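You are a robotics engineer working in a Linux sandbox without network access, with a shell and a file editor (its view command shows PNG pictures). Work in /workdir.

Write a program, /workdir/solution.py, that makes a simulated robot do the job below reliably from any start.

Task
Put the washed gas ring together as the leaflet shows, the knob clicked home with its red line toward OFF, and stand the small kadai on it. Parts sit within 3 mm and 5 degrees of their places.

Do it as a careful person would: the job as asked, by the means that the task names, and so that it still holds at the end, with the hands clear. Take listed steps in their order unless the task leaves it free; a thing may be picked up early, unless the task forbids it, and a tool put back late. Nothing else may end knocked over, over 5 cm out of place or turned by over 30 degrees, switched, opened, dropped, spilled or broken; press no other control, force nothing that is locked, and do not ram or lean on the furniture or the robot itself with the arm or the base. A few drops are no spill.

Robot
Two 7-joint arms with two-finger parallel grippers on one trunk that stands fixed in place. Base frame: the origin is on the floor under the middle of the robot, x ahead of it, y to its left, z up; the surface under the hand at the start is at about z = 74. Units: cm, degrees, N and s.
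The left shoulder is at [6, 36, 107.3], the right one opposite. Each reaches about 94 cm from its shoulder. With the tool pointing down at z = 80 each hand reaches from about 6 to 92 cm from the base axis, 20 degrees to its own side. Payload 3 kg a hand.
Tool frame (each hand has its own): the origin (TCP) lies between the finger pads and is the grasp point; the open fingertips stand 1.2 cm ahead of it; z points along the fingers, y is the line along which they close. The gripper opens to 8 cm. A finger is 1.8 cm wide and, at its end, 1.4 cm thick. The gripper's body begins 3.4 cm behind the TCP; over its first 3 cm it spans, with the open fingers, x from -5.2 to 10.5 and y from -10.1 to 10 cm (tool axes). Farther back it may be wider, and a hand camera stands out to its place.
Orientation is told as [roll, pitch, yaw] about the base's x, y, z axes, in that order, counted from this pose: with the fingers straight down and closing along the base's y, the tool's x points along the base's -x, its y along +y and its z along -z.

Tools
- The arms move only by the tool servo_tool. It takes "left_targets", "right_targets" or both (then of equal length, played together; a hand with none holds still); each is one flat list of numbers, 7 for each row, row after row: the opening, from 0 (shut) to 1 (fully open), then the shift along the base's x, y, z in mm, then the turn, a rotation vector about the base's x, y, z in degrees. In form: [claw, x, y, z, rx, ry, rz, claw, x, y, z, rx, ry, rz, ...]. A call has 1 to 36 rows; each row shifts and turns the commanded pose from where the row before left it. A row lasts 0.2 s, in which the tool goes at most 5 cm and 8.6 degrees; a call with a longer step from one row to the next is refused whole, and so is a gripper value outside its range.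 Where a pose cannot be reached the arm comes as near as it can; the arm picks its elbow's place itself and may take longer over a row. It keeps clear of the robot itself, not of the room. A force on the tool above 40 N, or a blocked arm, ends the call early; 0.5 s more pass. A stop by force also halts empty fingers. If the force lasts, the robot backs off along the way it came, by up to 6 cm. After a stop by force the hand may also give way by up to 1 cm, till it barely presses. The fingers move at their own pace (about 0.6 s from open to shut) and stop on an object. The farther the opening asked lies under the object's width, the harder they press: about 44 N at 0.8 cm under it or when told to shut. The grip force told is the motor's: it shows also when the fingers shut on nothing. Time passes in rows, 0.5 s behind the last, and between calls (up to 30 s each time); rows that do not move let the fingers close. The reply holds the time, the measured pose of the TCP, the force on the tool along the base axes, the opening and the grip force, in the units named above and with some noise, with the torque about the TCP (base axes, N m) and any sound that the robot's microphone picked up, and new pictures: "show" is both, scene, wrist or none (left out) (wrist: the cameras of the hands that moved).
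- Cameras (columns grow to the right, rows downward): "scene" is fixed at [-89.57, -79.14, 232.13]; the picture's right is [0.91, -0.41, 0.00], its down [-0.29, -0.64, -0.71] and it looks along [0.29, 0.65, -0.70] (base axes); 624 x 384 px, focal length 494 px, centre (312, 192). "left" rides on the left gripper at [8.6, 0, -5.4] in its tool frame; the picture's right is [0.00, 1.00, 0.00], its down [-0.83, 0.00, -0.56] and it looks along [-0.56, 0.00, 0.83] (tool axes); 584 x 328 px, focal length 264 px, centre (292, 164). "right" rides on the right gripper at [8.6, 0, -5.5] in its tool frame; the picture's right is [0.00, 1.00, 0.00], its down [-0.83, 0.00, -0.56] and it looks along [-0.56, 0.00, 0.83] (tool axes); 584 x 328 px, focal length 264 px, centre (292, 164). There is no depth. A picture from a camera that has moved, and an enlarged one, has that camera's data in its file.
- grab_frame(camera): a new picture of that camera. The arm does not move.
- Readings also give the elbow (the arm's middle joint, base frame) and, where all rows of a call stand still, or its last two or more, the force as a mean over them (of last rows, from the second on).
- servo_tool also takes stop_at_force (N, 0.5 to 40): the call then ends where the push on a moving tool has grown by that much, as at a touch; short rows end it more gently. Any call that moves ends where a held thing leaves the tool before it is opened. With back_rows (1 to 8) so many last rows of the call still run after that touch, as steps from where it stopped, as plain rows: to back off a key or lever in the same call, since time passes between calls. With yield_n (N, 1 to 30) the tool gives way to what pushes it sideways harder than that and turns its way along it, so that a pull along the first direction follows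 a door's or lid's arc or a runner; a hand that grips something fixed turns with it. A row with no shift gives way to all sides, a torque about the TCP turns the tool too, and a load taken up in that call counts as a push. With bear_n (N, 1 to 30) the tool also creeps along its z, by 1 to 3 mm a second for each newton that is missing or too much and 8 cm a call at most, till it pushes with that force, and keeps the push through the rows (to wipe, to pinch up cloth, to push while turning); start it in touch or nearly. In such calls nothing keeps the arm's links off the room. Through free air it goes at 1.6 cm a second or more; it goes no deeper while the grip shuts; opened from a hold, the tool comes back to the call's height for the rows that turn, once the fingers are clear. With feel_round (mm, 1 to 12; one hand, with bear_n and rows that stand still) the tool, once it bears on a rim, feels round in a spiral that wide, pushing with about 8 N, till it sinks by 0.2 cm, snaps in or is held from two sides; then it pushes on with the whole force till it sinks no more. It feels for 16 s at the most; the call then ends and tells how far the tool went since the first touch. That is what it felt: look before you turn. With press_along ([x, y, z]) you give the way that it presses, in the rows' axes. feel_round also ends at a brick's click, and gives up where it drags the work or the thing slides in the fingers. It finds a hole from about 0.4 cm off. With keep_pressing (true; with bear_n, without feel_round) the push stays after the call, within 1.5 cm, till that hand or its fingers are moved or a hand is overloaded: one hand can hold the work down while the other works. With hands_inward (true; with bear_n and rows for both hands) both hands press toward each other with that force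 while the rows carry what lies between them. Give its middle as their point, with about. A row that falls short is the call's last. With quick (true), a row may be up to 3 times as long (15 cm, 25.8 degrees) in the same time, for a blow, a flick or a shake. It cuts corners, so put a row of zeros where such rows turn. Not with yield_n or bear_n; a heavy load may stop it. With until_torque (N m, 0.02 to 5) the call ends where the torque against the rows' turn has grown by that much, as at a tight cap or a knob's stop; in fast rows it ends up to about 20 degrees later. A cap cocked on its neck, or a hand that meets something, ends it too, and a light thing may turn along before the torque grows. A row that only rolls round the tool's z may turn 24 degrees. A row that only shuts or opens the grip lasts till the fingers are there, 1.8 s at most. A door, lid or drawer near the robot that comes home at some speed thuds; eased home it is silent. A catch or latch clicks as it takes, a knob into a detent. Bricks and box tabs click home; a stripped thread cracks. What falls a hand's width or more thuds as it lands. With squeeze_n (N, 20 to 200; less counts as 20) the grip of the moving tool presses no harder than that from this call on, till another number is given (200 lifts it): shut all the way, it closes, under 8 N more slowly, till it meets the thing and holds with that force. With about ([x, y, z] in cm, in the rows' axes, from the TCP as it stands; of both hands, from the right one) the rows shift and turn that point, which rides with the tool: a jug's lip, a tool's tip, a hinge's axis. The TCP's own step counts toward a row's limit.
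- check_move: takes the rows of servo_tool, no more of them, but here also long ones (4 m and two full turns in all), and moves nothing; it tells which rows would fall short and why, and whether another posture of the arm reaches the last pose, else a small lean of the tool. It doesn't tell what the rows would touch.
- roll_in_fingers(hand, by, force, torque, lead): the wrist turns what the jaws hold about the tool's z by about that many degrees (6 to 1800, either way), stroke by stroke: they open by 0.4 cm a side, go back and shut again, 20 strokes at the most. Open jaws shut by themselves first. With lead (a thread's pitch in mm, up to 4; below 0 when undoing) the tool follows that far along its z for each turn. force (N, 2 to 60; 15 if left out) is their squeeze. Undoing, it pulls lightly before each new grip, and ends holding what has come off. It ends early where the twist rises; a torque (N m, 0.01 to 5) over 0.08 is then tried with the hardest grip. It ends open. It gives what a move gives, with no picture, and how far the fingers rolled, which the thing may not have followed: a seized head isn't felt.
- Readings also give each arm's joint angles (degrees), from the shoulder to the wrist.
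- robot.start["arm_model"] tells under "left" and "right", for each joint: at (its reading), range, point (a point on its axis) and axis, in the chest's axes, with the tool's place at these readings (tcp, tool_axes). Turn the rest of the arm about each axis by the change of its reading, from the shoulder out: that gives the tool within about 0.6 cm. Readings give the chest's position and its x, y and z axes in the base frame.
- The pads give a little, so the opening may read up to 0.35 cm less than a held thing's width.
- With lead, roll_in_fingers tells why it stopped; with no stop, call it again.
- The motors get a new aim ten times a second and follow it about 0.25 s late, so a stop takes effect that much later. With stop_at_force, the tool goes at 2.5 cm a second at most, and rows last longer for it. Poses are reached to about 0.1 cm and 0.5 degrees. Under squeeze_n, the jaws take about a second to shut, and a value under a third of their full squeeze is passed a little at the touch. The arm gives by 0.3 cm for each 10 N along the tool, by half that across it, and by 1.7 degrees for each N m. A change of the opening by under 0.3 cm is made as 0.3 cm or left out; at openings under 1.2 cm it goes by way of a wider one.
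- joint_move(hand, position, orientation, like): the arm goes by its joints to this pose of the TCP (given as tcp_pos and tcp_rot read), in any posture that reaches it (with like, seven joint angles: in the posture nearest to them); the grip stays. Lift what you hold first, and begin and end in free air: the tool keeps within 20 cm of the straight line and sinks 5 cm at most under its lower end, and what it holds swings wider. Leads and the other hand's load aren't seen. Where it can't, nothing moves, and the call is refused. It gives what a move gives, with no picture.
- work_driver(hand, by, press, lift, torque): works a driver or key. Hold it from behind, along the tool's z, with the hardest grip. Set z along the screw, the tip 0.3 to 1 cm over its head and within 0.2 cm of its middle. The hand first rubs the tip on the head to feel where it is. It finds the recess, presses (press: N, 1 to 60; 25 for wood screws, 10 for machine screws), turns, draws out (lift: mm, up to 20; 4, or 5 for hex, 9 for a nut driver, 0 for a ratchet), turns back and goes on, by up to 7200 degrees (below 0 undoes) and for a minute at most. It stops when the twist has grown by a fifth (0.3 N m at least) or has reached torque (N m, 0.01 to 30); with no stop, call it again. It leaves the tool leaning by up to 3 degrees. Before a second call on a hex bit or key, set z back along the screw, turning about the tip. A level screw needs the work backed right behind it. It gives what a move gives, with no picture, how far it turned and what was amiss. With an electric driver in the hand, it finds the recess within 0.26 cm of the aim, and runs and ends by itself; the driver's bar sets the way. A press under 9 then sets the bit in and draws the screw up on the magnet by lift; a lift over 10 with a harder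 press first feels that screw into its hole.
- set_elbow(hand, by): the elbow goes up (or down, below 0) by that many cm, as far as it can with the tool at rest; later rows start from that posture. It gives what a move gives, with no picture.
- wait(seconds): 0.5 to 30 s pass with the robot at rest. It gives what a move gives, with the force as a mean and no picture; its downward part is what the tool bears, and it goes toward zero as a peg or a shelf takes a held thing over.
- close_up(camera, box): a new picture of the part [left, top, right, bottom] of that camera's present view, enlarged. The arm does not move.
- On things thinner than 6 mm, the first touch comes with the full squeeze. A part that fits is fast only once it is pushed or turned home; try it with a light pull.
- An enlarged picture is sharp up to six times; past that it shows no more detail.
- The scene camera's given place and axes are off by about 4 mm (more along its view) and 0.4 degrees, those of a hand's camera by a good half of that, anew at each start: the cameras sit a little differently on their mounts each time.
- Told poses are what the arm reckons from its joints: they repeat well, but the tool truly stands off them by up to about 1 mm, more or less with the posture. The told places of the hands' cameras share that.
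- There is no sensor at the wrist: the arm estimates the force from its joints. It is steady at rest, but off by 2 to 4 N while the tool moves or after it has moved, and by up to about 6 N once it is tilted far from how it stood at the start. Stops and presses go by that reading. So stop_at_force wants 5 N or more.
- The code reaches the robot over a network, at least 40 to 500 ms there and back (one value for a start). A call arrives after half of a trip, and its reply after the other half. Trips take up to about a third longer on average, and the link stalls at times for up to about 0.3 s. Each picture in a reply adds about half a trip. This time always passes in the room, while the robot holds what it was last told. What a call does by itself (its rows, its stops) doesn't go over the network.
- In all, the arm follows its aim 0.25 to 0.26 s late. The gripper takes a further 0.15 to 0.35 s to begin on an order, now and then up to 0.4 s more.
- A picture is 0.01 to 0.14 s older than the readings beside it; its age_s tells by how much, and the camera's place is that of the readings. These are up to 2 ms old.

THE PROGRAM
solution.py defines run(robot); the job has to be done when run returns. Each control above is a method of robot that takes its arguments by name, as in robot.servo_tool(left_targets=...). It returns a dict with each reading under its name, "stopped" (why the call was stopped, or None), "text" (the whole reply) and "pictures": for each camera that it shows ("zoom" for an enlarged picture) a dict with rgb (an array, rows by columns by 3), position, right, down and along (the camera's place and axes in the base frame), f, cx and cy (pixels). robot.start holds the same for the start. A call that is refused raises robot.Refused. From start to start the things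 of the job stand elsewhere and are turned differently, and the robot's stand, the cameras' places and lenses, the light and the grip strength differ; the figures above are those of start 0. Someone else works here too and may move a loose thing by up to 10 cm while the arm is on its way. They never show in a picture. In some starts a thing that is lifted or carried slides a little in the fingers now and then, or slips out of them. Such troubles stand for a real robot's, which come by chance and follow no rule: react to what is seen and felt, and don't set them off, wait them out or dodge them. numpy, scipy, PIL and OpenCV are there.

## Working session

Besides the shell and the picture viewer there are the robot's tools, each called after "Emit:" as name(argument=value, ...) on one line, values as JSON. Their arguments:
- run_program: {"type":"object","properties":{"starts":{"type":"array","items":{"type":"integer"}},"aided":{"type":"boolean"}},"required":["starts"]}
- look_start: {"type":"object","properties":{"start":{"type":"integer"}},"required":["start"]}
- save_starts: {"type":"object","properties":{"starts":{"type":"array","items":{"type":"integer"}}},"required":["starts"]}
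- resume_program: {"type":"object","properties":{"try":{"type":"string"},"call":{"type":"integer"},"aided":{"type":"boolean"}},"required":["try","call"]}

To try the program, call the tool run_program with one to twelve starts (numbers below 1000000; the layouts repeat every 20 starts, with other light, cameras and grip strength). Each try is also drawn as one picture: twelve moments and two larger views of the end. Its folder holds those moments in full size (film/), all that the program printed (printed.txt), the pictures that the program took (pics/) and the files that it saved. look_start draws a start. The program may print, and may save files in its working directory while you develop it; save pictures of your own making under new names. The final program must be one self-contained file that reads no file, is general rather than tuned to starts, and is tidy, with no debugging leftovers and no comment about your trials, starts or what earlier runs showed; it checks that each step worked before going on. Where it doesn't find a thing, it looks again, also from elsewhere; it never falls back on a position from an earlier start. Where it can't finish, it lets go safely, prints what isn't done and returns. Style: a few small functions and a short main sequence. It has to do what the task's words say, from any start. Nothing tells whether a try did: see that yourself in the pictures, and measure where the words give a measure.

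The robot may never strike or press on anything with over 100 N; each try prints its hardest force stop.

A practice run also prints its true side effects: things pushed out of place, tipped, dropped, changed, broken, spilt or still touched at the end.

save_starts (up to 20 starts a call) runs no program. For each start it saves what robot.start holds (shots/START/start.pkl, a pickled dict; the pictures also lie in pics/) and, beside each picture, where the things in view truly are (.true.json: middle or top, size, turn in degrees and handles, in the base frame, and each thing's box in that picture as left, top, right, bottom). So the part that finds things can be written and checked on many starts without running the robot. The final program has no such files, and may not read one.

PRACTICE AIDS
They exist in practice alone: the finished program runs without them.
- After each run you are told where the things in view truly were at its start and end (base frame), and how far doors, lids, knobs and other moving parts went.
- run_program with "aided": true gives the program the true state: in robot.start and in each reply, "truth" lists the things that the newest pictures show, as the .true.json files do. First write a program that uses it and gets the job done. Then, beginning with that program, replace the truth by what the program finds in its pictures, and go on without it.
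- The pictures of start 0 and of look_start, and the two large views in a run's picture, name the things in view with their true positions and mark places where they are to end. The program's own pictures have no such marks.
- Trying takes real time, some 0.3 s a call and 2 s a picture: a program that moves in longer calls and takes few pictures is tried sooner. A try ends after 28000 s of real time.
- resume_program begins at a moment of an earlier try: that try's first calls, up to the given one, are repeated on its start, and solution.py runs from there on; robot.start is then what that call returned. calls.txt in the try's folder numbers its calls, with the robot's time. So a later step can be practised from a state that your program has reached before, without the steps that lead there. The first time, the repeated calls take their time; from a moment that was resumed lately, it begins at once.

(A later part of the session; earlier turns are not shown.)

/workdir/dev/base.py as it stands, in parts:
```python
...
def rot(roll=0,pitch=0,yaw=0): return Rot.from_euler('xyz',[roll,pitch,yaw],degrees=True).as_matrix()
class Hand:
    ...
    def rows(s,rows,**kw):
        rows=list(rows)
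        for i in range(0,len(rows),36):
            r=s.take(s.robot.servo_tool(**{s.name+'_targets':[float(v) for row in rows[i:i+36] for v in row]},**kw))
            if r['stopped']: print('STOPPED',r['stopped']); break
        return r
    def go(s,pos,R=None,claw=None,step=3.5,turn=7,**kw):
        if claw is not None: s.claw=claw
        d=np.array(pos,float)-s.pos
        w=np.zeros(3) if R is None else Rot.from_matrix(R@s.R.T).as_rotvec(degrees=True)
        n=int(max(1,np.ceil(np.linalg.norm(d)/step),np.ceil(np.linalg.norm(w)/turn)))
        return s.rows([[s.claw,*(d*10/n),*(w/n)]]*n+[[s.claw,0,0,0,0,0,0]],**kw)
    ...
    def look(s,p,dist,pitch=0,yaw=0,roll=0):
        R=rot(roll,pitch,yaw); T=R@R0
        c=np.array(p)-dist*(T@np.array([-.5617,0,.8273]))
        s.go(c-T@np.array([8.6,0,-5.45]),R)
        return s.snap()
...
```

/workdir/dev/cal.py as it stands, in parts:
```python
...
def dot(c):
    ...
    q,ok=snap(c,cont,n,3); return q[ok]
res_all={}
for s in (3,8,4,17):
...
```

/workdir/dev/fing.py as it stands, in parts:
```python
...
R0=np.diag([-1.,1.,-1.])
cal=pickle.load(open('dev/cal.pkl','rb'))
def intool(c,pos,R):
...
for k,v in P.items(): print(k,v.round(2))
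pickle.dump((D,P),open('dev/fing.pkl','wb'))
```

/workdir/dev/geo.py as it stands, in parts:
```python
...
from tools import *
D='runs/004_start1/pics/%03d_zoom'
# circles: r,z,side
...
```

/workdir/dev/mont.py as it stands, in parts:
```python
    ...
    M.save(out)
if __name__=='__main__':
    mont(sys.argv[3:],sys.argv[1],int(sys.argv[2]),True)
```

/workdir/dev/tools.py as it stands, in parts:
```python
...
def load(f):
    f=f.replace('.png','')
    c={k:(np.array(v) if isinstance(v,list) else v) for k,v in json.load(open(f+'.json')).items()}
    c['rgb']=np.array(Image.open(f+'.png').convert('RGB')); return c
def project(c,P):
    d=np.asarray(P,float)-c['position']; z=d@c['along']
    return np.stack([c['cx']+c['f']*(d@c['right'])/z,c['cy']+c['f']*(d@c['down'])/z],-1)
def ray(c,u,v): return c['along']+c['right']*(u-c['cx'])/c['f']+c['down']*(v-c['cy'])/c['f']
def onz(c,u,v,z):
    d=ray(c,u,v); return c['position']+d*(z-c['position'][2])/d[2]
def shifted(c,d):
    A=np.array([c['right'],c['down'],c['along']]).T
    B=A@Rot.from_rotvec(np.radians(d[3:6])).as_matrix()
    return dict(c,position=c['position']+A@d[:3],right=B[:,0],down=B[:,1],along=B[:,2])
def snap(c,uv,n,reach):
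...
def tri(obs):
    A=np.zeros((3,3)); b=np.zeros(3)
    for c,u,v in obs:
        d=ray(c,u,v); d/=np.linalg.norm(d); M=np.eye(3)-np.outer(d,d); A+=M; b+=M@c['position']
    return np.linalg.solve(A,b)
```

```bash
cd /workdir; cat > dev/fing2.py <<'EOF'
import sys; sys.path.insert(0,'dev')
from tools import *
import pickle
cal=pickle.load(open('dev/cal.pkl','rb')); D,P=pickle.load(open('dev/fing.pkl','rb'))
a=np.radians(34.2)
NOM=dict(position=np.array([8.55,0,-5.44]),right=np.array([0,1.,0]),down=np.array([-np.cos(a),0,-np.sin(a)]),along=np.array([-np.sin(a),0,np.cos(a)]))
for k in D: D[k]=[(dict(c,**NOM),s,w) for c,s,w in D[k]]
c=shifted(D[3,'left'][0][0],cal[3,'left'][:6]); 
def at(u,v,z):
    p=onz(c,u,v,z); return np.array([p[0],-p[1]-4,p[2]])
def atx(u,v,x):
    d=ray(c,u,v); p=c['position']+d*(x-c['position'][0])/d[0]; return np.array([p[0],-p[1]-4,p[2]])
segs=np.array([[atx(249,57,.75),atx(185,167,.75)],[atx(288,60,.75),atx(234,166,.75)],[at(244,176,-.5),at(285,256,-.5)],[at(295,261,-.5),at(360,260,-.5)],
  [at(365,255,-.5),at(381,207,.26)],[at(305,48,1.2),at(375,49,1.2)],[atx(165,176,.75),atx(40,271,.75)],[atx(288,270,-1),atx(250,312,-1)]])
keys=list(D); T=np.linspace(0,1,14)[:,None]
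def curves(segs,c,side,w):
    S=(segs+[0,w/2,0])*[1,side,1]; p=(S[:,None,0]*(1-T)+S[:,None,1]*T).reshape(-1,3); t=np.repeat(S[:,1]-S[:,0],len(T),0)
    uv=project(c,p); t=project(c,p+.01*t)-uv
    return uv,t[:,::-1]*[1,-1]/np.linalg.norm(t,axis=1)[:,None]
x0=np.r_[segs.ravel(),np.ravel([cal[k][:6] for k in keys])]; x=x0.copy(); ns=segs.size
def allc(x): return [(c,*curves(x[:ns].reshape(-1,2,3),shifted(c,x[ns+6*i:ns+6*i+6]),s,w)) for i,k in enumerate(keys) for c,s,w in D[k]]
for it,reach in enumerate([10,6,4,3]):
    obs=[(n,*snap(c,uv,n,reach)) for c,uv,n in allc(x)]
    pr=np.r_[[.2]*ns,np.tile([.004]*3+[.01]*3,len(keys))]
    def res(x): return np.concatenate([((uv-q)*n).sum(1)*ok for (c,uv,_),(n,q,ok) in zip(allc(x),obs)]+[(x-x0)/pr])
    def rr(x):
        r=res(x); m=len(r)-len(x); r[:m]=np.sign(r[:m])*np.sqrt(np.log1p((r[:m]/.7)**2))*.7; return r
    x=least_squares(rr,x,max_nfev=15).x
    r=res(x)[:-len(x)]; print(np.median(abs(r)),(abs(r)<1).mean())
S=x[:ns].reshape(-1,2,3); print(S.reshape(-1,6).round(3).tolist()); print(np.median(abs(r.reshape(-1,len(S),len(T))),axis=(0,2)).round(2))
for i,k in enumerate(keys):
    d=np.zeros(6)
    for reach in (24,12,6,3,3):
        obs=[]
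        for c,s,w in D[k][:2]:
            uv,n=curves(S,shifted(c,d),s,w); obs.append((n,*snap(c,uv,n,reach)))
        f=lambda d: np.concatenate([((curves(S,shifted(c,d),s,w)[0]-q)*n).sum(1)*ok for (c,s,w),(n,q,ok) in zip(D[k][:2],obs)]+[d/.2])
        d=least_squares(f,d,loss='soft_l1',f_scale=max(.5,reach/8)).x
    e=[]
    for dist,v in ((11,280),(16,180),(25,164)):
        c0=dict(NOM,f=264.2,cx=292,cy=164); ct=shifted(c0,cal[k][:6]); cf=shifted(c0,d)
        r_=ray(ct,292,v); p=ct['position']+dist*r_/np.linalg.norm(r_); e.append((onz(cf,292,v,p[2])-p)[:2].round(2).tolist())
    print(k,d.round(2),(d-cal[k][:6]).round(2),e)
EOF
python3 dev/fing2.py
```

```text
1.6600467807617636 0.3920200892857143
1.4639666563650098 0.41099330357142855
1.2853833321471548 0.44838169642857145
0.9796545034276282 0.5047433035714286
[[0.802, 1.412, 1.02, 0.795, 1.431, -0.352], [0.91, 0.887, 0.962, 0.897, 0.928, -0.334], [0.866, 0.811, -0.407, -0.644, 0.806, -0.411], [-0.376, 0.615, -0.724, -0.435, -0.093, -0.667], [-0.803, -0.013, -0.53, -0.965, 0.0, 0.264], [0.782, 0.831, 1.148, 0.749, 0.02, 1.149], [0.856, 1.543, -0.468, 0.945, 2.111, -1.447], [-0.937, 0.803, -0.484, -0.927, 1.023, -0.93]]
[0.74 1.49 0.53 2.54 1.22 0.84 0.5  0.77]
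(3, 'left') [-0.06 -0.29 -0.22 -0.2   0.2   0.09] [-0.05 -0.05 -0.01 -0.27  0.2   0.09] [[-0.02, -0.02], [-0.03, 0.01], [-0.08, 0.04]]
(3, 'right') [-0.7   0.27 -0.01  1.17  2.7  -0.76] [-0.41  0.26 -0.15  1.6   2.65 -0.74] [[0.01, 0.12], [0.23, 0.34], [0.54, 0.74]]
(8, 'left') [-0.21 -0.19 -0.12 -0.26 -0.   -0.01] [-0.05 -0.   -0.05 -0.14  0.09 -0.09] [[-0.09, -0.03], [-0.05, -0.03], [-0.07, -0.01]]
(8, 'right') [ 0.13  0.05  0.44 -0.24  0.03  0.01] [ 0.02 -0.03  0.17 -0.24 -0.12 -0.06] [[0.09, -0.0], [-0.04, -0.02], [-0.09, -0.04]]
(4, 'left') [-0.21 -0.31 -0.12 -0.01  0.15 -0.01] [ 0.   -0.04  0.3  -0.16  0.02 -0.02] [[0.24, 0.01], [0.02, 0.01], [-0.03, 0.01]]
(4, 'right') [ 0.11 -0.29  0.07 -0.02 -0.36  0.17] [ 0.17  0.07  0.2   0.1  -0.67  0.19] [[0.07, 0.04], [-0.04, -0.02], [-0.03, -0.12]]
(17, 'left') [-0.06 -0.18 -0.21 -0.23  0.01 -0.25] [-0.02 -0.06 -0.03 -0.24  0.05 -0.27] [[-0.0, 0.01], [-0.01, 0.0], [-0.05, 0.01]]
(17, 'right') [ 0.14 -0.16  0.01 -0.04 -0.29  0.01] [ 0.07 -0.04  0.18 -0.11 -0.26 -0.05] [[0.15, 0.03], [0.02, -0.0], [-0.02, -0.04]]
```

```bash
cd /workdir; cat >> dev/fing2.py <<'EOF'
ims=[]
for i,k in enumerate(keys[:6]):
    row=[]
    for c,s,w in D[k][:2]:
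        im=c['rgb'].copy()
        for u,v in curves(S,shifted(c,x[ns+6*i:ns+6*i+6]),s,w)[0]: cv2.circle(im,(int(u),int(v)),1,(255,0,255),-1)
        row.append(im[:,100:450] if s<0 else im[:,134:484])
    ims.append(np.hstack(row))
Image.fromarray(np.vstack([np.hstack(ims[j:j+2]) for j in (0,2,4)])).save('pics/a.png')
EOF
python3 dev/fing2.py >/dev/null
```

```text
(no output)
```

View /workdir/pics/a.png

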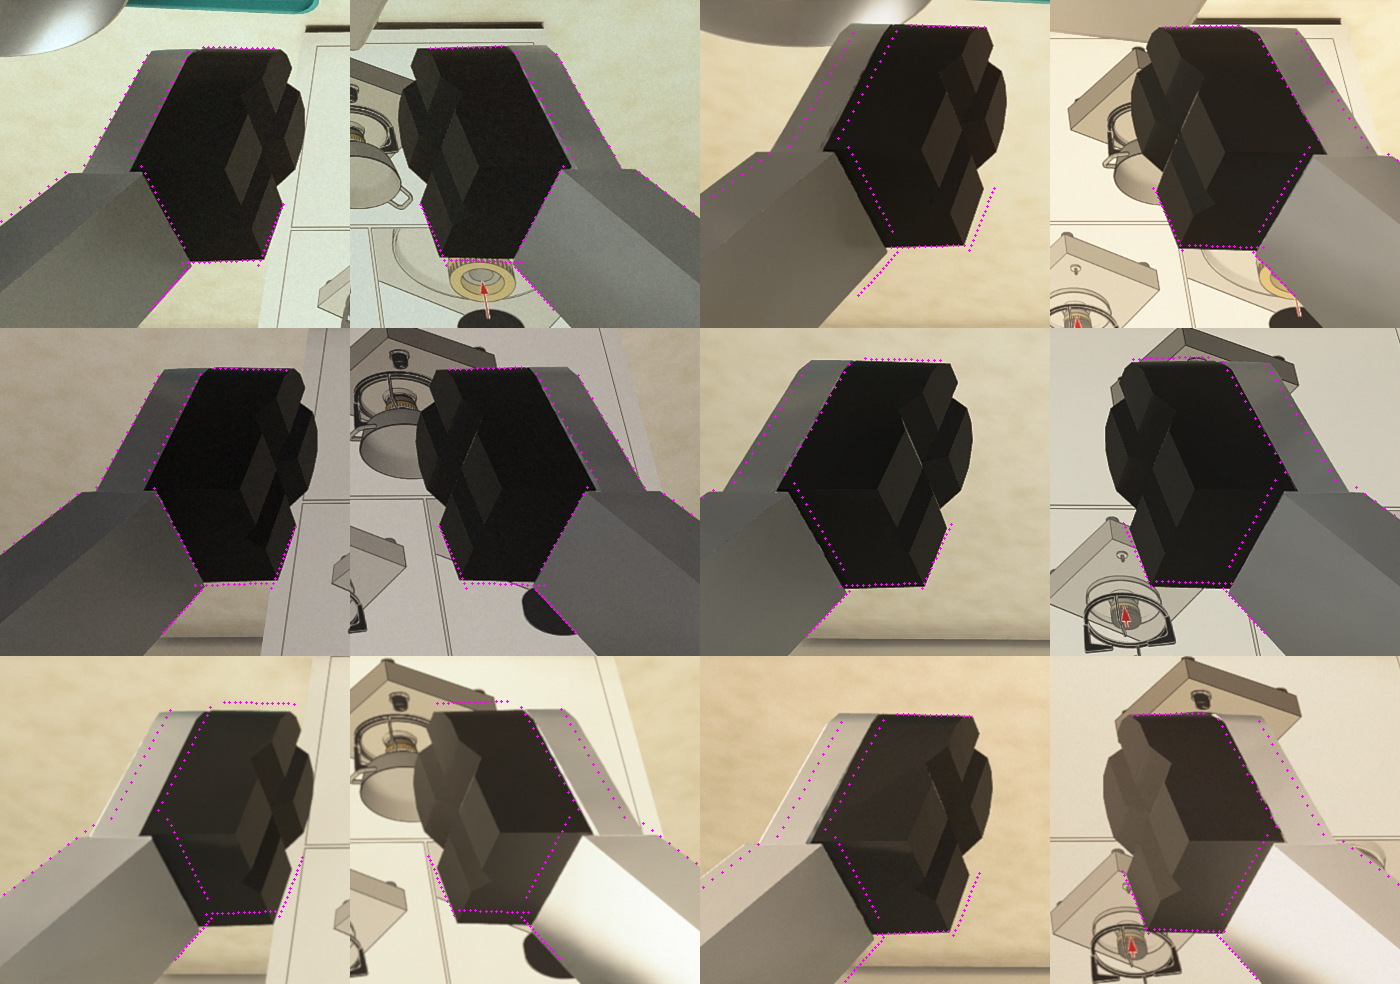

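```bash
cd /workdir; cat > dev/fing3.py <<'EOF'
import sys; sys.path.insert(0,'dev')
src=open('dev/fing2.py').read(); exec(src[:src.index('x0=np.r_')])
src=open('dev/cal.py').read(); exec(src[src.index('def dot'):src.index('res_all={}')])
def fit1(S,k,d,reaches,views=2):
    for reach in reaches:
        obs=[]
        for c,s,w in D[k][:views]:
            uv,n=curves(S,shifted(c,d),s,w); obs.append((n,*snap(c,uv,n,reach)))
        f=lambda d: np.concatenate([((curves(S,shifted(c,d),s,w)[0]-q)*n).sum(1)*ok for (c,s,w),(n,q,ok) in zip(D[k][:views],obs)]+[d[:3]/.2,d[3:]/.03])
        d=least_squares(f,d,loss='soft_l1',f_scale=max(.5,reach/8)).x
    return d
ds=np.array([fit1(segs,k,cal[k][:6],(14,14,10,8,6,4),4) for k in keys])
ns=segs.size; x=np.r_[segs.ravel(),ds.ravel()]; x0=np.r_[segs.ravel(),np.ravel([cal[k][:6] for k in keys])]
def allc(x): return [(c,*curves(x[:ns].reshape(-1,2,3),shifted(c,x[ns+6*i:ns+6*i+6]),s,w)) for i,k in enumerate(keys) for c,s,w in D[k]]
for it,reach in enumerate([6,4,3,3]):
    obs=[(n,*snap(c,uv,n,reach)) for c,uv,n in allc(x)]
    pr=np.r_[[.1]*ns,np.tile([.03,.03,.1,.08,.08,.08],len(keys))]
    def res(x): return np.concatenate([((uv-q)*n).sum(1)*ok for (c,uv,_),(n,q,ok) in zip(allc(x),obs)]+[(x-x0)/pr])
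    def rr(x):
        r=res(x); m=len(r)-len(x); r[:m]=np.sign(r[:m])*np.sqrt(np.log1p((r[:m]/.7)**2))*.7; return r
    x=least_squares(rr,x,max_nfev=15,x_scale='jac').x
    r=res(x)[:-len(x)]; print(np.median(abs(r)),(abs(r)<1).mean())
S=x[:ns].reshape(-1,2,3); print(S.reshape(-1,6).round(3).tolist()); print(np.median(abs(r.reshape(-1,len(S),len(T))),axis=(0,2)).round(2))
for i,k in enumerate(keys):
    d=x[ns+6*i:ns+6*i+6]
    st,log=pickle.load(open(f'runs/005_start{k[0]}/log.pkl','rb'))
    V=[(e[2],dot(e[2])) for e in log if e[0]==k[1] and e[1]=='dot']
    O=[(shifted(c,d),*cv2.fitEllipse(q.astype(np.float32))[0]) for c,q in V]; P0=tri(O)
    W=np.array([onz(c,u,v,P0[2]) for c,u,v in O])
    rad=np.mean([np.linalg.norm(np.array([onz(o[0],*p,P0[2]) for p in q])-w,axis=1).mean() for o,(c,q),w in zip(O,V,W)])
    print(k,d.round(2),(d-cal[k][:6]).round(2),P0.round(2),(W-P0)[:,:2].std().round(3),rad.round(4))
pickle.dump((S,x[ns:].reshape(-1,6),keys),open('dev/fing3.pkl','wb'))
EOF
python3 dev/fing3.py
```

```text
0.23349421011088634 0.943359375
0.26274277214844166 0.9123883928571429
0.2741474122890375 0.9151785714285714
0.27298950140629824 0.9126674107142857
[[0.857, 1.405, 1.037, 0.85, 1.424, -0.333], [0.833, 0.944, 0.995, 0.84, 0.943, -0.322], [0.862, 0.8, -0.477, -0.648, 0.798, -0.483], [-0.814, 0.654, -0.493, -0.783, -0.064, -0.488], [-0.896, 0.004, -0.51, -0.913, 0.001, 0.263], [0.747, 0.827, 1.158, 0.719, 0.016, 1.161], [0.85, 1.541, -0.446, 0.94, 2.107, -1.425], [-0.941, 0.808, -0.481, -0.981, 1.054, -0.908]]
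[0.37 0.46 0.16 0.17 0.21 0.43 0.37 0.16]
(3, 'left') [-0.01 -0.26 -0.29  0.03  0.02  0.18] [ 0.   -0.02 -0.09 -0.04  0.02  0.18] [42.99 10.06 80.05] 0.016 0.5585
(3, 'right') [-0.22  0.07  0.26 -0.41 -0.09 -0.13] [ 0.07  0.06  0.12  0.02 -0.14 -0.1 ] [43.01 10.13 79.93] 0.022 0.5563
(8, 'left') [-0.19 -0.17 -0.19 -0.1  -0.06  0.03] [-0.03  0.02 -0.12  0.02  0.03 -0.04] [41.53  8.67 80.05] 0.018 0.5587
(8, 'right') [ 0.11  0.09  0.36  0.03  0.11 -0.04] [-0.01  0.01  0.09  0.02 -0.04 -0.11] [41.46  8.61 79.92] 0.019 0.558
(4, 'left') [-0.21 -0.29 -0.19  0.13  0.18  0.01] [ 0.01 -0.02  0.23 -0.01  0.05 -0.  ] [36.98  7.04 80.03] 0.017 0.5512
(4, 'right') [-0.04 -0.32  0.01 -0.12  0.29 -0.07] [ 0.01  0.05  0.15  0.   -0.02 -0.06] [37.07  7.04 79.97] 0.018 0.5524
(17, 'left') [-0.04 -0.14 -0.29 -0.01 -0.06 -0.2 ] [ 0.01 -0.03 -0.1  -0.02 -0.02 -0.22] [37.75  6.8  80.04] 0.011 0.5578
(17, 'right') [ 0.1  -0.15 -0.06  0.06 -0.11 -0.07] [ 0.02 -0.02  0.1  -0.01 -0.07 -0.13] [37.66  6.77 79.95] 0.019 0.5546
```

```bash
cd /workdir; cat > dev/geo2.py <<'EOF'
import sys; sys.path.insert(0,'dev')
src=open('dev/fing2.py').read(); exec(src[:src.index('x0=np.r_')])
S,ds,keys=pickle.load(open('dev/fing3.pkl','rb'))
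def calib(c):
    c=dict(c,**NOM); d=np.zeros(6)
    for reach in (10,8,5,3,2,2):
        obs=[]
        for s in(-1,1):
            uv,n=curves(S,shifted(c,d),s,8.); obs.append((n,*snap(c,uv,n,reach)))
        f=lambda d: np.concatenate([((curves(S,shifted(c,d),s,8.)[0]-q)*n).sum(1)*ok for s,(n,q,ok) in zip((-1,1),obs)]+[d[:3]/.3,d[3:]/.05])
        d=least_squares(f,d,loss='soft_l1',f_scale=max(.3,reach/8)).x
    return d
if __name__=='__main__':
    for h in('left','right'):
        print(h,[calib(load(f)).round(2).tolist() for f in sorted(glob.glob(f'runs/004_start1/pics/*_{h}.png'))[:4]])
    dl=calib(load('runs/004_start1/pics/000_left')); dr=calib(load('runs/004_start1/pics/000_right'))
    # side elevations: project each oblique view onto the vertical plane through the axis
    def elev(i,d,xy,az,r,z0,z1,ppc):
        c=shifted(load('runs/004_start1/pics/%03d_zoom'%i),d)
        if az is None: az=np.degrees(np.arctan2(*(np.array(xy)-c['position'][:2])[::-1]))-90
        a,z=np.meshgrid(np.arange(-r,r,1/ppc),np.arange(z1,z0,-1/ppc)); e=np.radians(az)
        uv=(project(c,np.dstack([xy[0]+a*np.cos(e),xy[1]+a*np.sin(e),z]))-.5).astype(np.float32)
        im=cv2.remap(c['rgb'],uv[...,0],uv[...,1],cv2.INTER_CUBIC); im=(255*(im/255)**.6).astype(np.uint8)
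        st=1 if r>4 else .5
        for v in np.arange(-np.floor(r),r,st):
            for w in np.arange(np.ceil(z0),z1,st): cv2.circle(im,(int((v+r)*ppc),int((z1-w)*ppc)),1,(255,0,255),-1)
        for v in np.arange(-np.floor(r),r,1): cv2.putText(im,'%d'%v,(int((v+r)*ppc)-4,12),0,.35,(255,255,0))
        for w in np.arange(np.ceil(z0),z1,1): cv2.putText(im,'%d'%w,(0,int((z1-w)*ppc)+4),0,.35,(255,255,0))
        return im
    c=lambda i,d: shifted(load('runs/004_start1/pics/%03d_zoom'%i),d)
    spig=tri([(c(10,dl),295,139),(c(14,dl),294,224)]); spin=tri([(c(17,dl),299,178),(c(20,dl),298,131)]); print(spig,spin,tri([(c(17,dl),77,93),(c(20,dl),85,118)]))
    ims=[elev(14,dl,spig[:2],None,3,78.6,83.2,90),elev(17,dl,spin[:2],None,3,79,82.4,90),elev(29,dl,[52.5,44.9],-46,9.5,73.5,81.5,55),elev(78,dr,[55.9,-9.6],None,12.5,73,82,42),elev(37,dl,[35.8,53.9],None,8,73,77,60)]
    M=np.zeros((1250,1620,3),np.uint8)
    for im,(x,y) in zip(ims,[(0,0),(0,430),(550,0),(550,450),(550,840)]): M[y:y+im.shape[0],x:x+im.shape[1]]=im
    Image.fromarray(M[:1090]).save('pics/a.png')
EOF
python3 dev/geo2.py
```

```text
left [[-0.15, 0.01, 0.49, -0.01, -0.01, -0.18], [-0.15, 0.01, 0.49, -0.0, -0.01, -0.18], [-0.15, 0.01, 0.49, -0.01, -0.01, -0.16], [-0.15, 0.01, 0.5, -0.01, -0.01, -0.17]]
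right [[0.06, -0.18, 0.45, -0.01, 0.01, 0.13], [0.06, -0.18, 0.46, 0.0, 0.01, 0.1], [0.06, -0.18, 0.45, -0.01, 0.01, 0.12], [0.07, -0.18, 0.45, 0.0, 0.01, 0.17]]
[50.08211572 17.14836104 82.46721313] [62.38597223 25.20577456 81.59020843] [62.52161404 21.90342434 80.04431548]
```

View /workdir/pics/a.png

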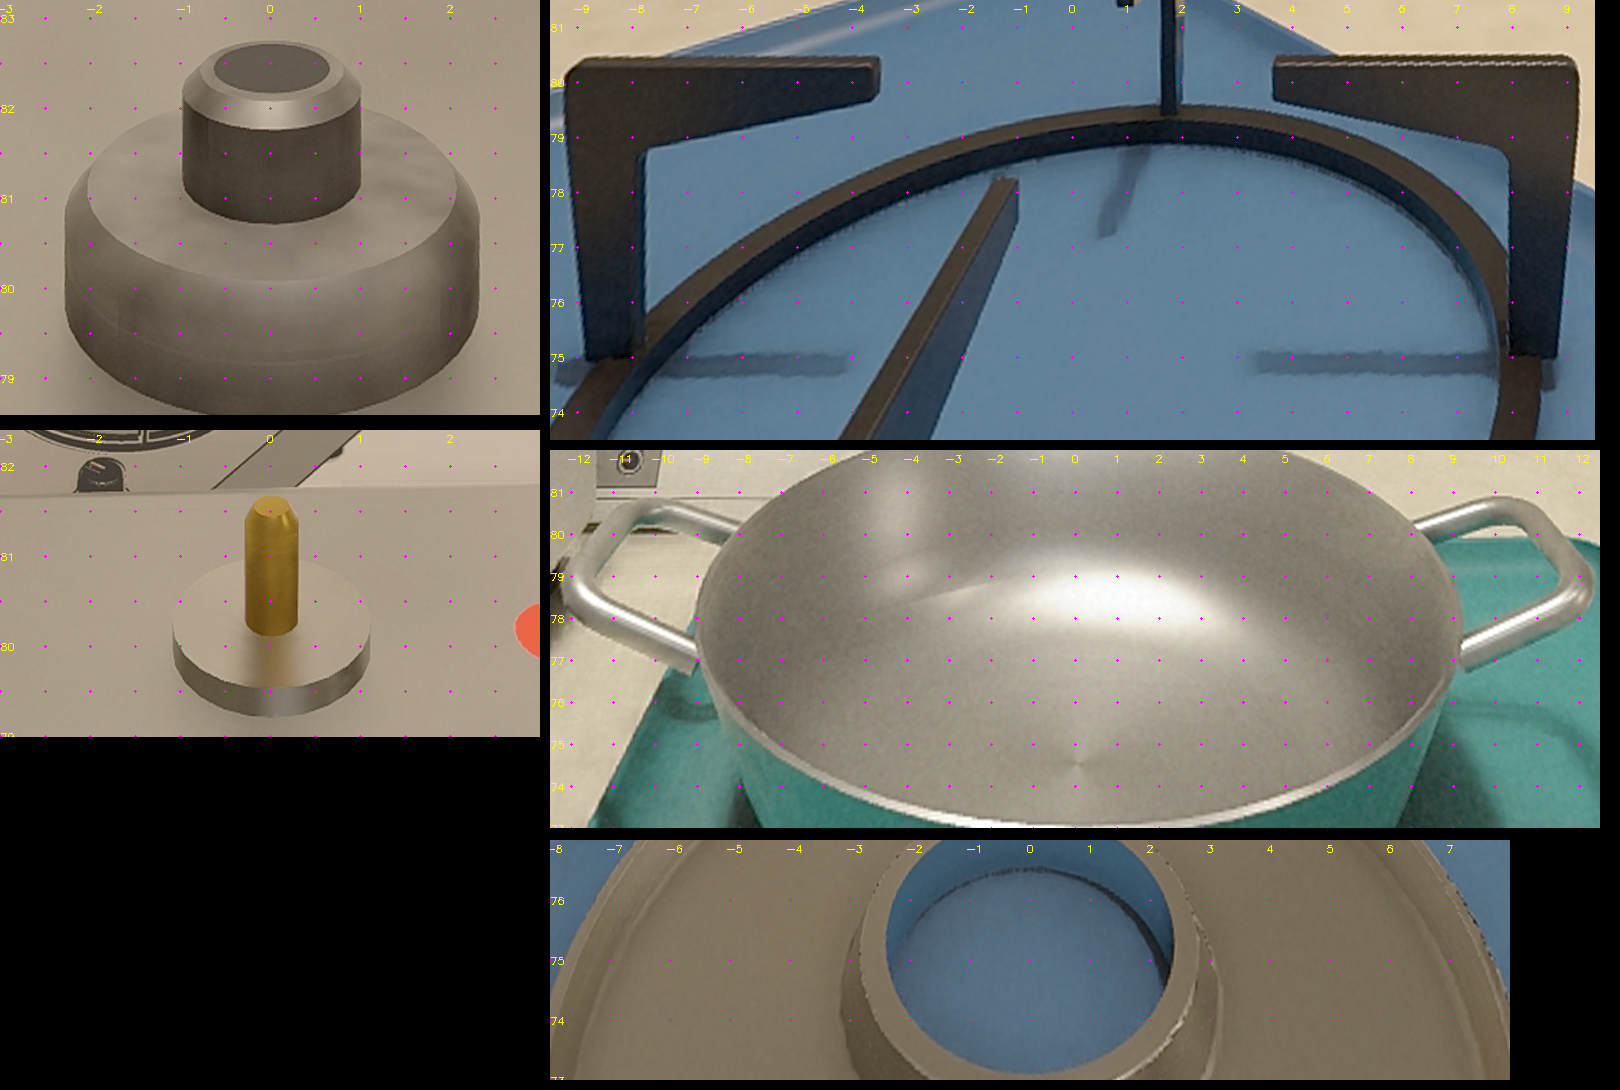

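```bash
cd /workdir; cat > dev/e4.py <<'EOF'
def run(robot):
    L=Hand(robot,'left'); Rh=Hand(robot,'right'); s=robot.start
    K={}
    def upd(r):
        for t in r.get('truth',[]): K[t['name']]=t
    def T(k): return [t for n,t in K.items() if k in n][0]
    def say(tag,H,k=None):
        r=H.r; upd(r); ex={a:b for a,b in r.items() if not a.startswith(('left_','right_','chest')) and a not in('text','pictures','truth','t','arm_model') and b is not None}
        t=T(k) if k else None
        print(tag,r['t'],H.pos,r[H.name+'_tcp_rot'],H.force,r[H.name+'_ft_torque'],H.width,r[H.name+'_grasp_force'],ex,t and (t['centre'],t['yaw'],t['tilt'],t['foot_top_z']))
    upd(s)
    L.go([42,45,105],rot(0,25,0),show='wrist'); upd(L.r); Rh.go([42,-18,105],rot(0,25,0),show='wrist'); upd(Rh.r)
    st=T('single'); sy=st['yaw']+90; Y=rot(yaw=sy); C=np.array([*st['centre'][:2],0.])
    B=C+Y@[2.85,0,0]; spin=C+Y@[-9.75,-7.6,0]
    def step(H,k,off,Rp,opening,dest,dyaw,foot,force=6,extra=None):
        t=T(k); P=np.array([*t['centre'][:2],t['foot_top_z'][0]]); off=np.array(off)
        H.go([*(P+off)[:2],H.pos[2]],Rp,claw=opening); H.go(P+off+[0,0,7],Rp,show='wrist'); say('over',H,k)
        t=T(k); P=np.array([*t['centre'][:2],t['foot_top_z'][0]])
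        H.go(P+off+[0,0,1.5],Rp); H.go(P+off,Rp,step=.5,stop_at_force=8,show='wrist'); say('down',H,k)
        H.claw=0; H.rows([[0,0,0,0,0,0,0]]*3,show='wrist'); say('grip',H,k)
        H.go(H.pos+[0,0,2],step=.5,show='wrist'); say('lift',H,k)
        H.go([*H.pos[:2],94],step=2,show='wrist'); say('up',H,k)
        if extra: extra()
        Q=rot(yaw=dyaw); D=np.array([*dest[:2],foot])+Q@off
        H.go([*D[:2],94],Q@Rp,step=2,turn=5); H.go(D+[0,0,8],Q@Rp,show='wrist'); say('hover',H,k)
        H.go(D+[0,0,3],Q@Rp,show='wrist'); say('near',H,k)
        H.go(D+[0,0,-.4],Q@Rp,step=.3,stop_at_force=force,show='wrist'); say('placed %.2f'%D[2],H,k)
        H.rows([[0,0,0,0,0,0,0]]*3); say('hold',H,k)
        H.claw=opening; H.rows([[opening,0,0,0,0,0,0]]*3,show='wrist'); say('open',H,k)
        H.go(H.pos+[0,0,8],show='wrist'); say('clear',H,k); print()
        H.go([*H.pos[:2],98])
    Rh.go([40,-30,100],rot())
    step(L,'drip',[0,0,1.55],rot(),1,B,0,80)
    L.go([40,50,100],rot())
    step(Rh,'burner base',[0,0,1.7],rot(yaw=20),.85,B,0,81.4)
    step(Rh,'flame',[0,0,1.5],rot(),.88,B,20,83)
    step(Rh,'burner top',[0,0,1.7],rot(),.9,B,20,83.7)
    Rh.go([40,-30,100],rot())
    a=T('pot rest')['yaw']+90+45
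    step(L,'pot rest',rot(yaw=a)@[-6.5,0,5.4],rot(yaw=a),.35,B,sy+45-a-90,80)
    L.go([40,50,100],rot())
    ky=T('ring knob')['yaw']; print('knob yaw',ky,sy)
    step(Rh,'ring knob',[0,0,2.5],rot(yaw=0),.6,spin,(sy-90-ky+180)%360-180,80.3,force=30)
    ay=T('kadai')['yaw']+90
    def side():
        L.look(Rh.pos+[7,0,-2],38,pitch=-45,yaw=-80); L.go([40,50,100],rot())
    step(Rh,'kadai',rot(yaw=ay)@[-8.3,0,4.4],rot(yaw=ay+90)@rot(roll=-20),.4,B,sy-ay,86,extra=side)
    print(' '*1500)
EOF
cat dev/base.py dev/e4.py > solution.py
```

```text
(no output)
```

Emit:
run_program(starts=[3], aided=true)

```text
start 3: the program ran to its end; ended at 225 s after 114 calls; force stops 0; side effects: none; picture: runs/007_start3/film.png
truly, at the start (base frame, cm): single gas ring middle [53.4, 12.6, 78.2], turned -100.0 degrees; round drip tray middle [41.9, 51.2, 75.0], turned -88.0 degrees; grey burner base middle [44.9, -7.7, 75.5], turned -17.0 degrees; brass flame ring middle [38.8, -16.2, 75.0], turned 180.0 degrees; black burner top middle [46.1, -21.6, 75.1], turned -94.0 degrees; four prong pot rest middle [60.2, 51.1, 77.4], turned -95.0 degrees; small aluminium kadai middle [59.8, -19.5, 77.5], turned -94.0 degrees; black gas ring knob middle [46.8, -28.3, 75.6], turned -90.0 degrees; gas ring leaflet middle [82.7, 13.0, 87.3], turned -90.0 degrees; teal drying tray middle [51.8, -18.9, 74.6], turned -94.0 degrees; blue drying tray middle [51.3, 46.2, 74.6], turned -88.0 degrees
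truly, at the end (base frame, cm): single gas ring middle [53.4, 12.6, 78.2], turned -100.0 degrees; round drip tray middle [56.2, 12.0, 80.6], turned -88.0 degrees; grey burner base middle [56.2, 12.1, 82.3], turned -22.0 degrees; brass flame ring middle [56.2, 12.1, 83.5], turned -162.0 degrees; black burner top middle [56.2, 12.2, 84.2], turned -74.0 degrees; four prong pot rest middle [56.2, 12.2, 83.0], turned 170.0 degrees; small aluminium kadai middle [61.3, -19.7, 77.5], turned -95.0 degrees; black gas ring knob middle [42.4, 6.9, 81.6], turned -99.0 degrees; blue drying tray middle [51.3, 46.2, 74.6], turned -88.0 degrees; gas ring leaflet middle [82.7, 13.0, 87.3], turned -90.0 degrees; teal drying tray middle [51.8, -18.9, 74.6], turned -94.0 degrees
-1. ] [0.25, 0.06, 0.01] 0.0 22.9 {"right joints allow a turn about the tool's z of": [130.0, -220.0]} ([61.3, -19.7, 77.5], -95.0, 0, [74.4, 80.5])
placed 90.40 219.4 [48.06 13.41 90.03] [-20.3, -0.1, 80.1] [-0.6 -0.1  0.6] [0.15, 0.05, 0.12] 0.0 23.1 {"right joints allow a turn about the tool's z of": [180.0, -220.0]} ([61.3, -19.7, 77.5], -95.0, 0, [74.4, 80.5])
hold 220.7 [48.07 13.41 90.04] [-20.3, -0.1, 80.1] [-0.7 -0.1  0.6] [0.16, 0.04, 0.12] 0.0 23.1 {"right joints allow a turn about the tool's z of": [180.0, -220.0]} ([61.3, -19.7, 77.5], -95.0, 0, [74.4, 80.5])
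open 222.3 [48.07 13.41 90.04] [-20.2, 0.3, 80.1] [-0.7  0.   0.3] [0.08, 0.0, 0.1] 3.19 0.1 {"right joints allow a turn about the tool's z of": [180.0, -220.0]} ([61.3, -19.7, 77.5], -95.0, 0, [74.4, 80.5])
clear 223.8 [47.97 13.42 98.05] [-20.2, 0.2, 79.8] [-1.   0.4 -0.8] [0.09, 0.01, -0.2] 3.19 0.1 {"right joints allow a turn about the tool's z of": [130.0, -210.0]} ([61.3, -19.7, 77.5], -95.0, 0, [74.4, 80.5])
```

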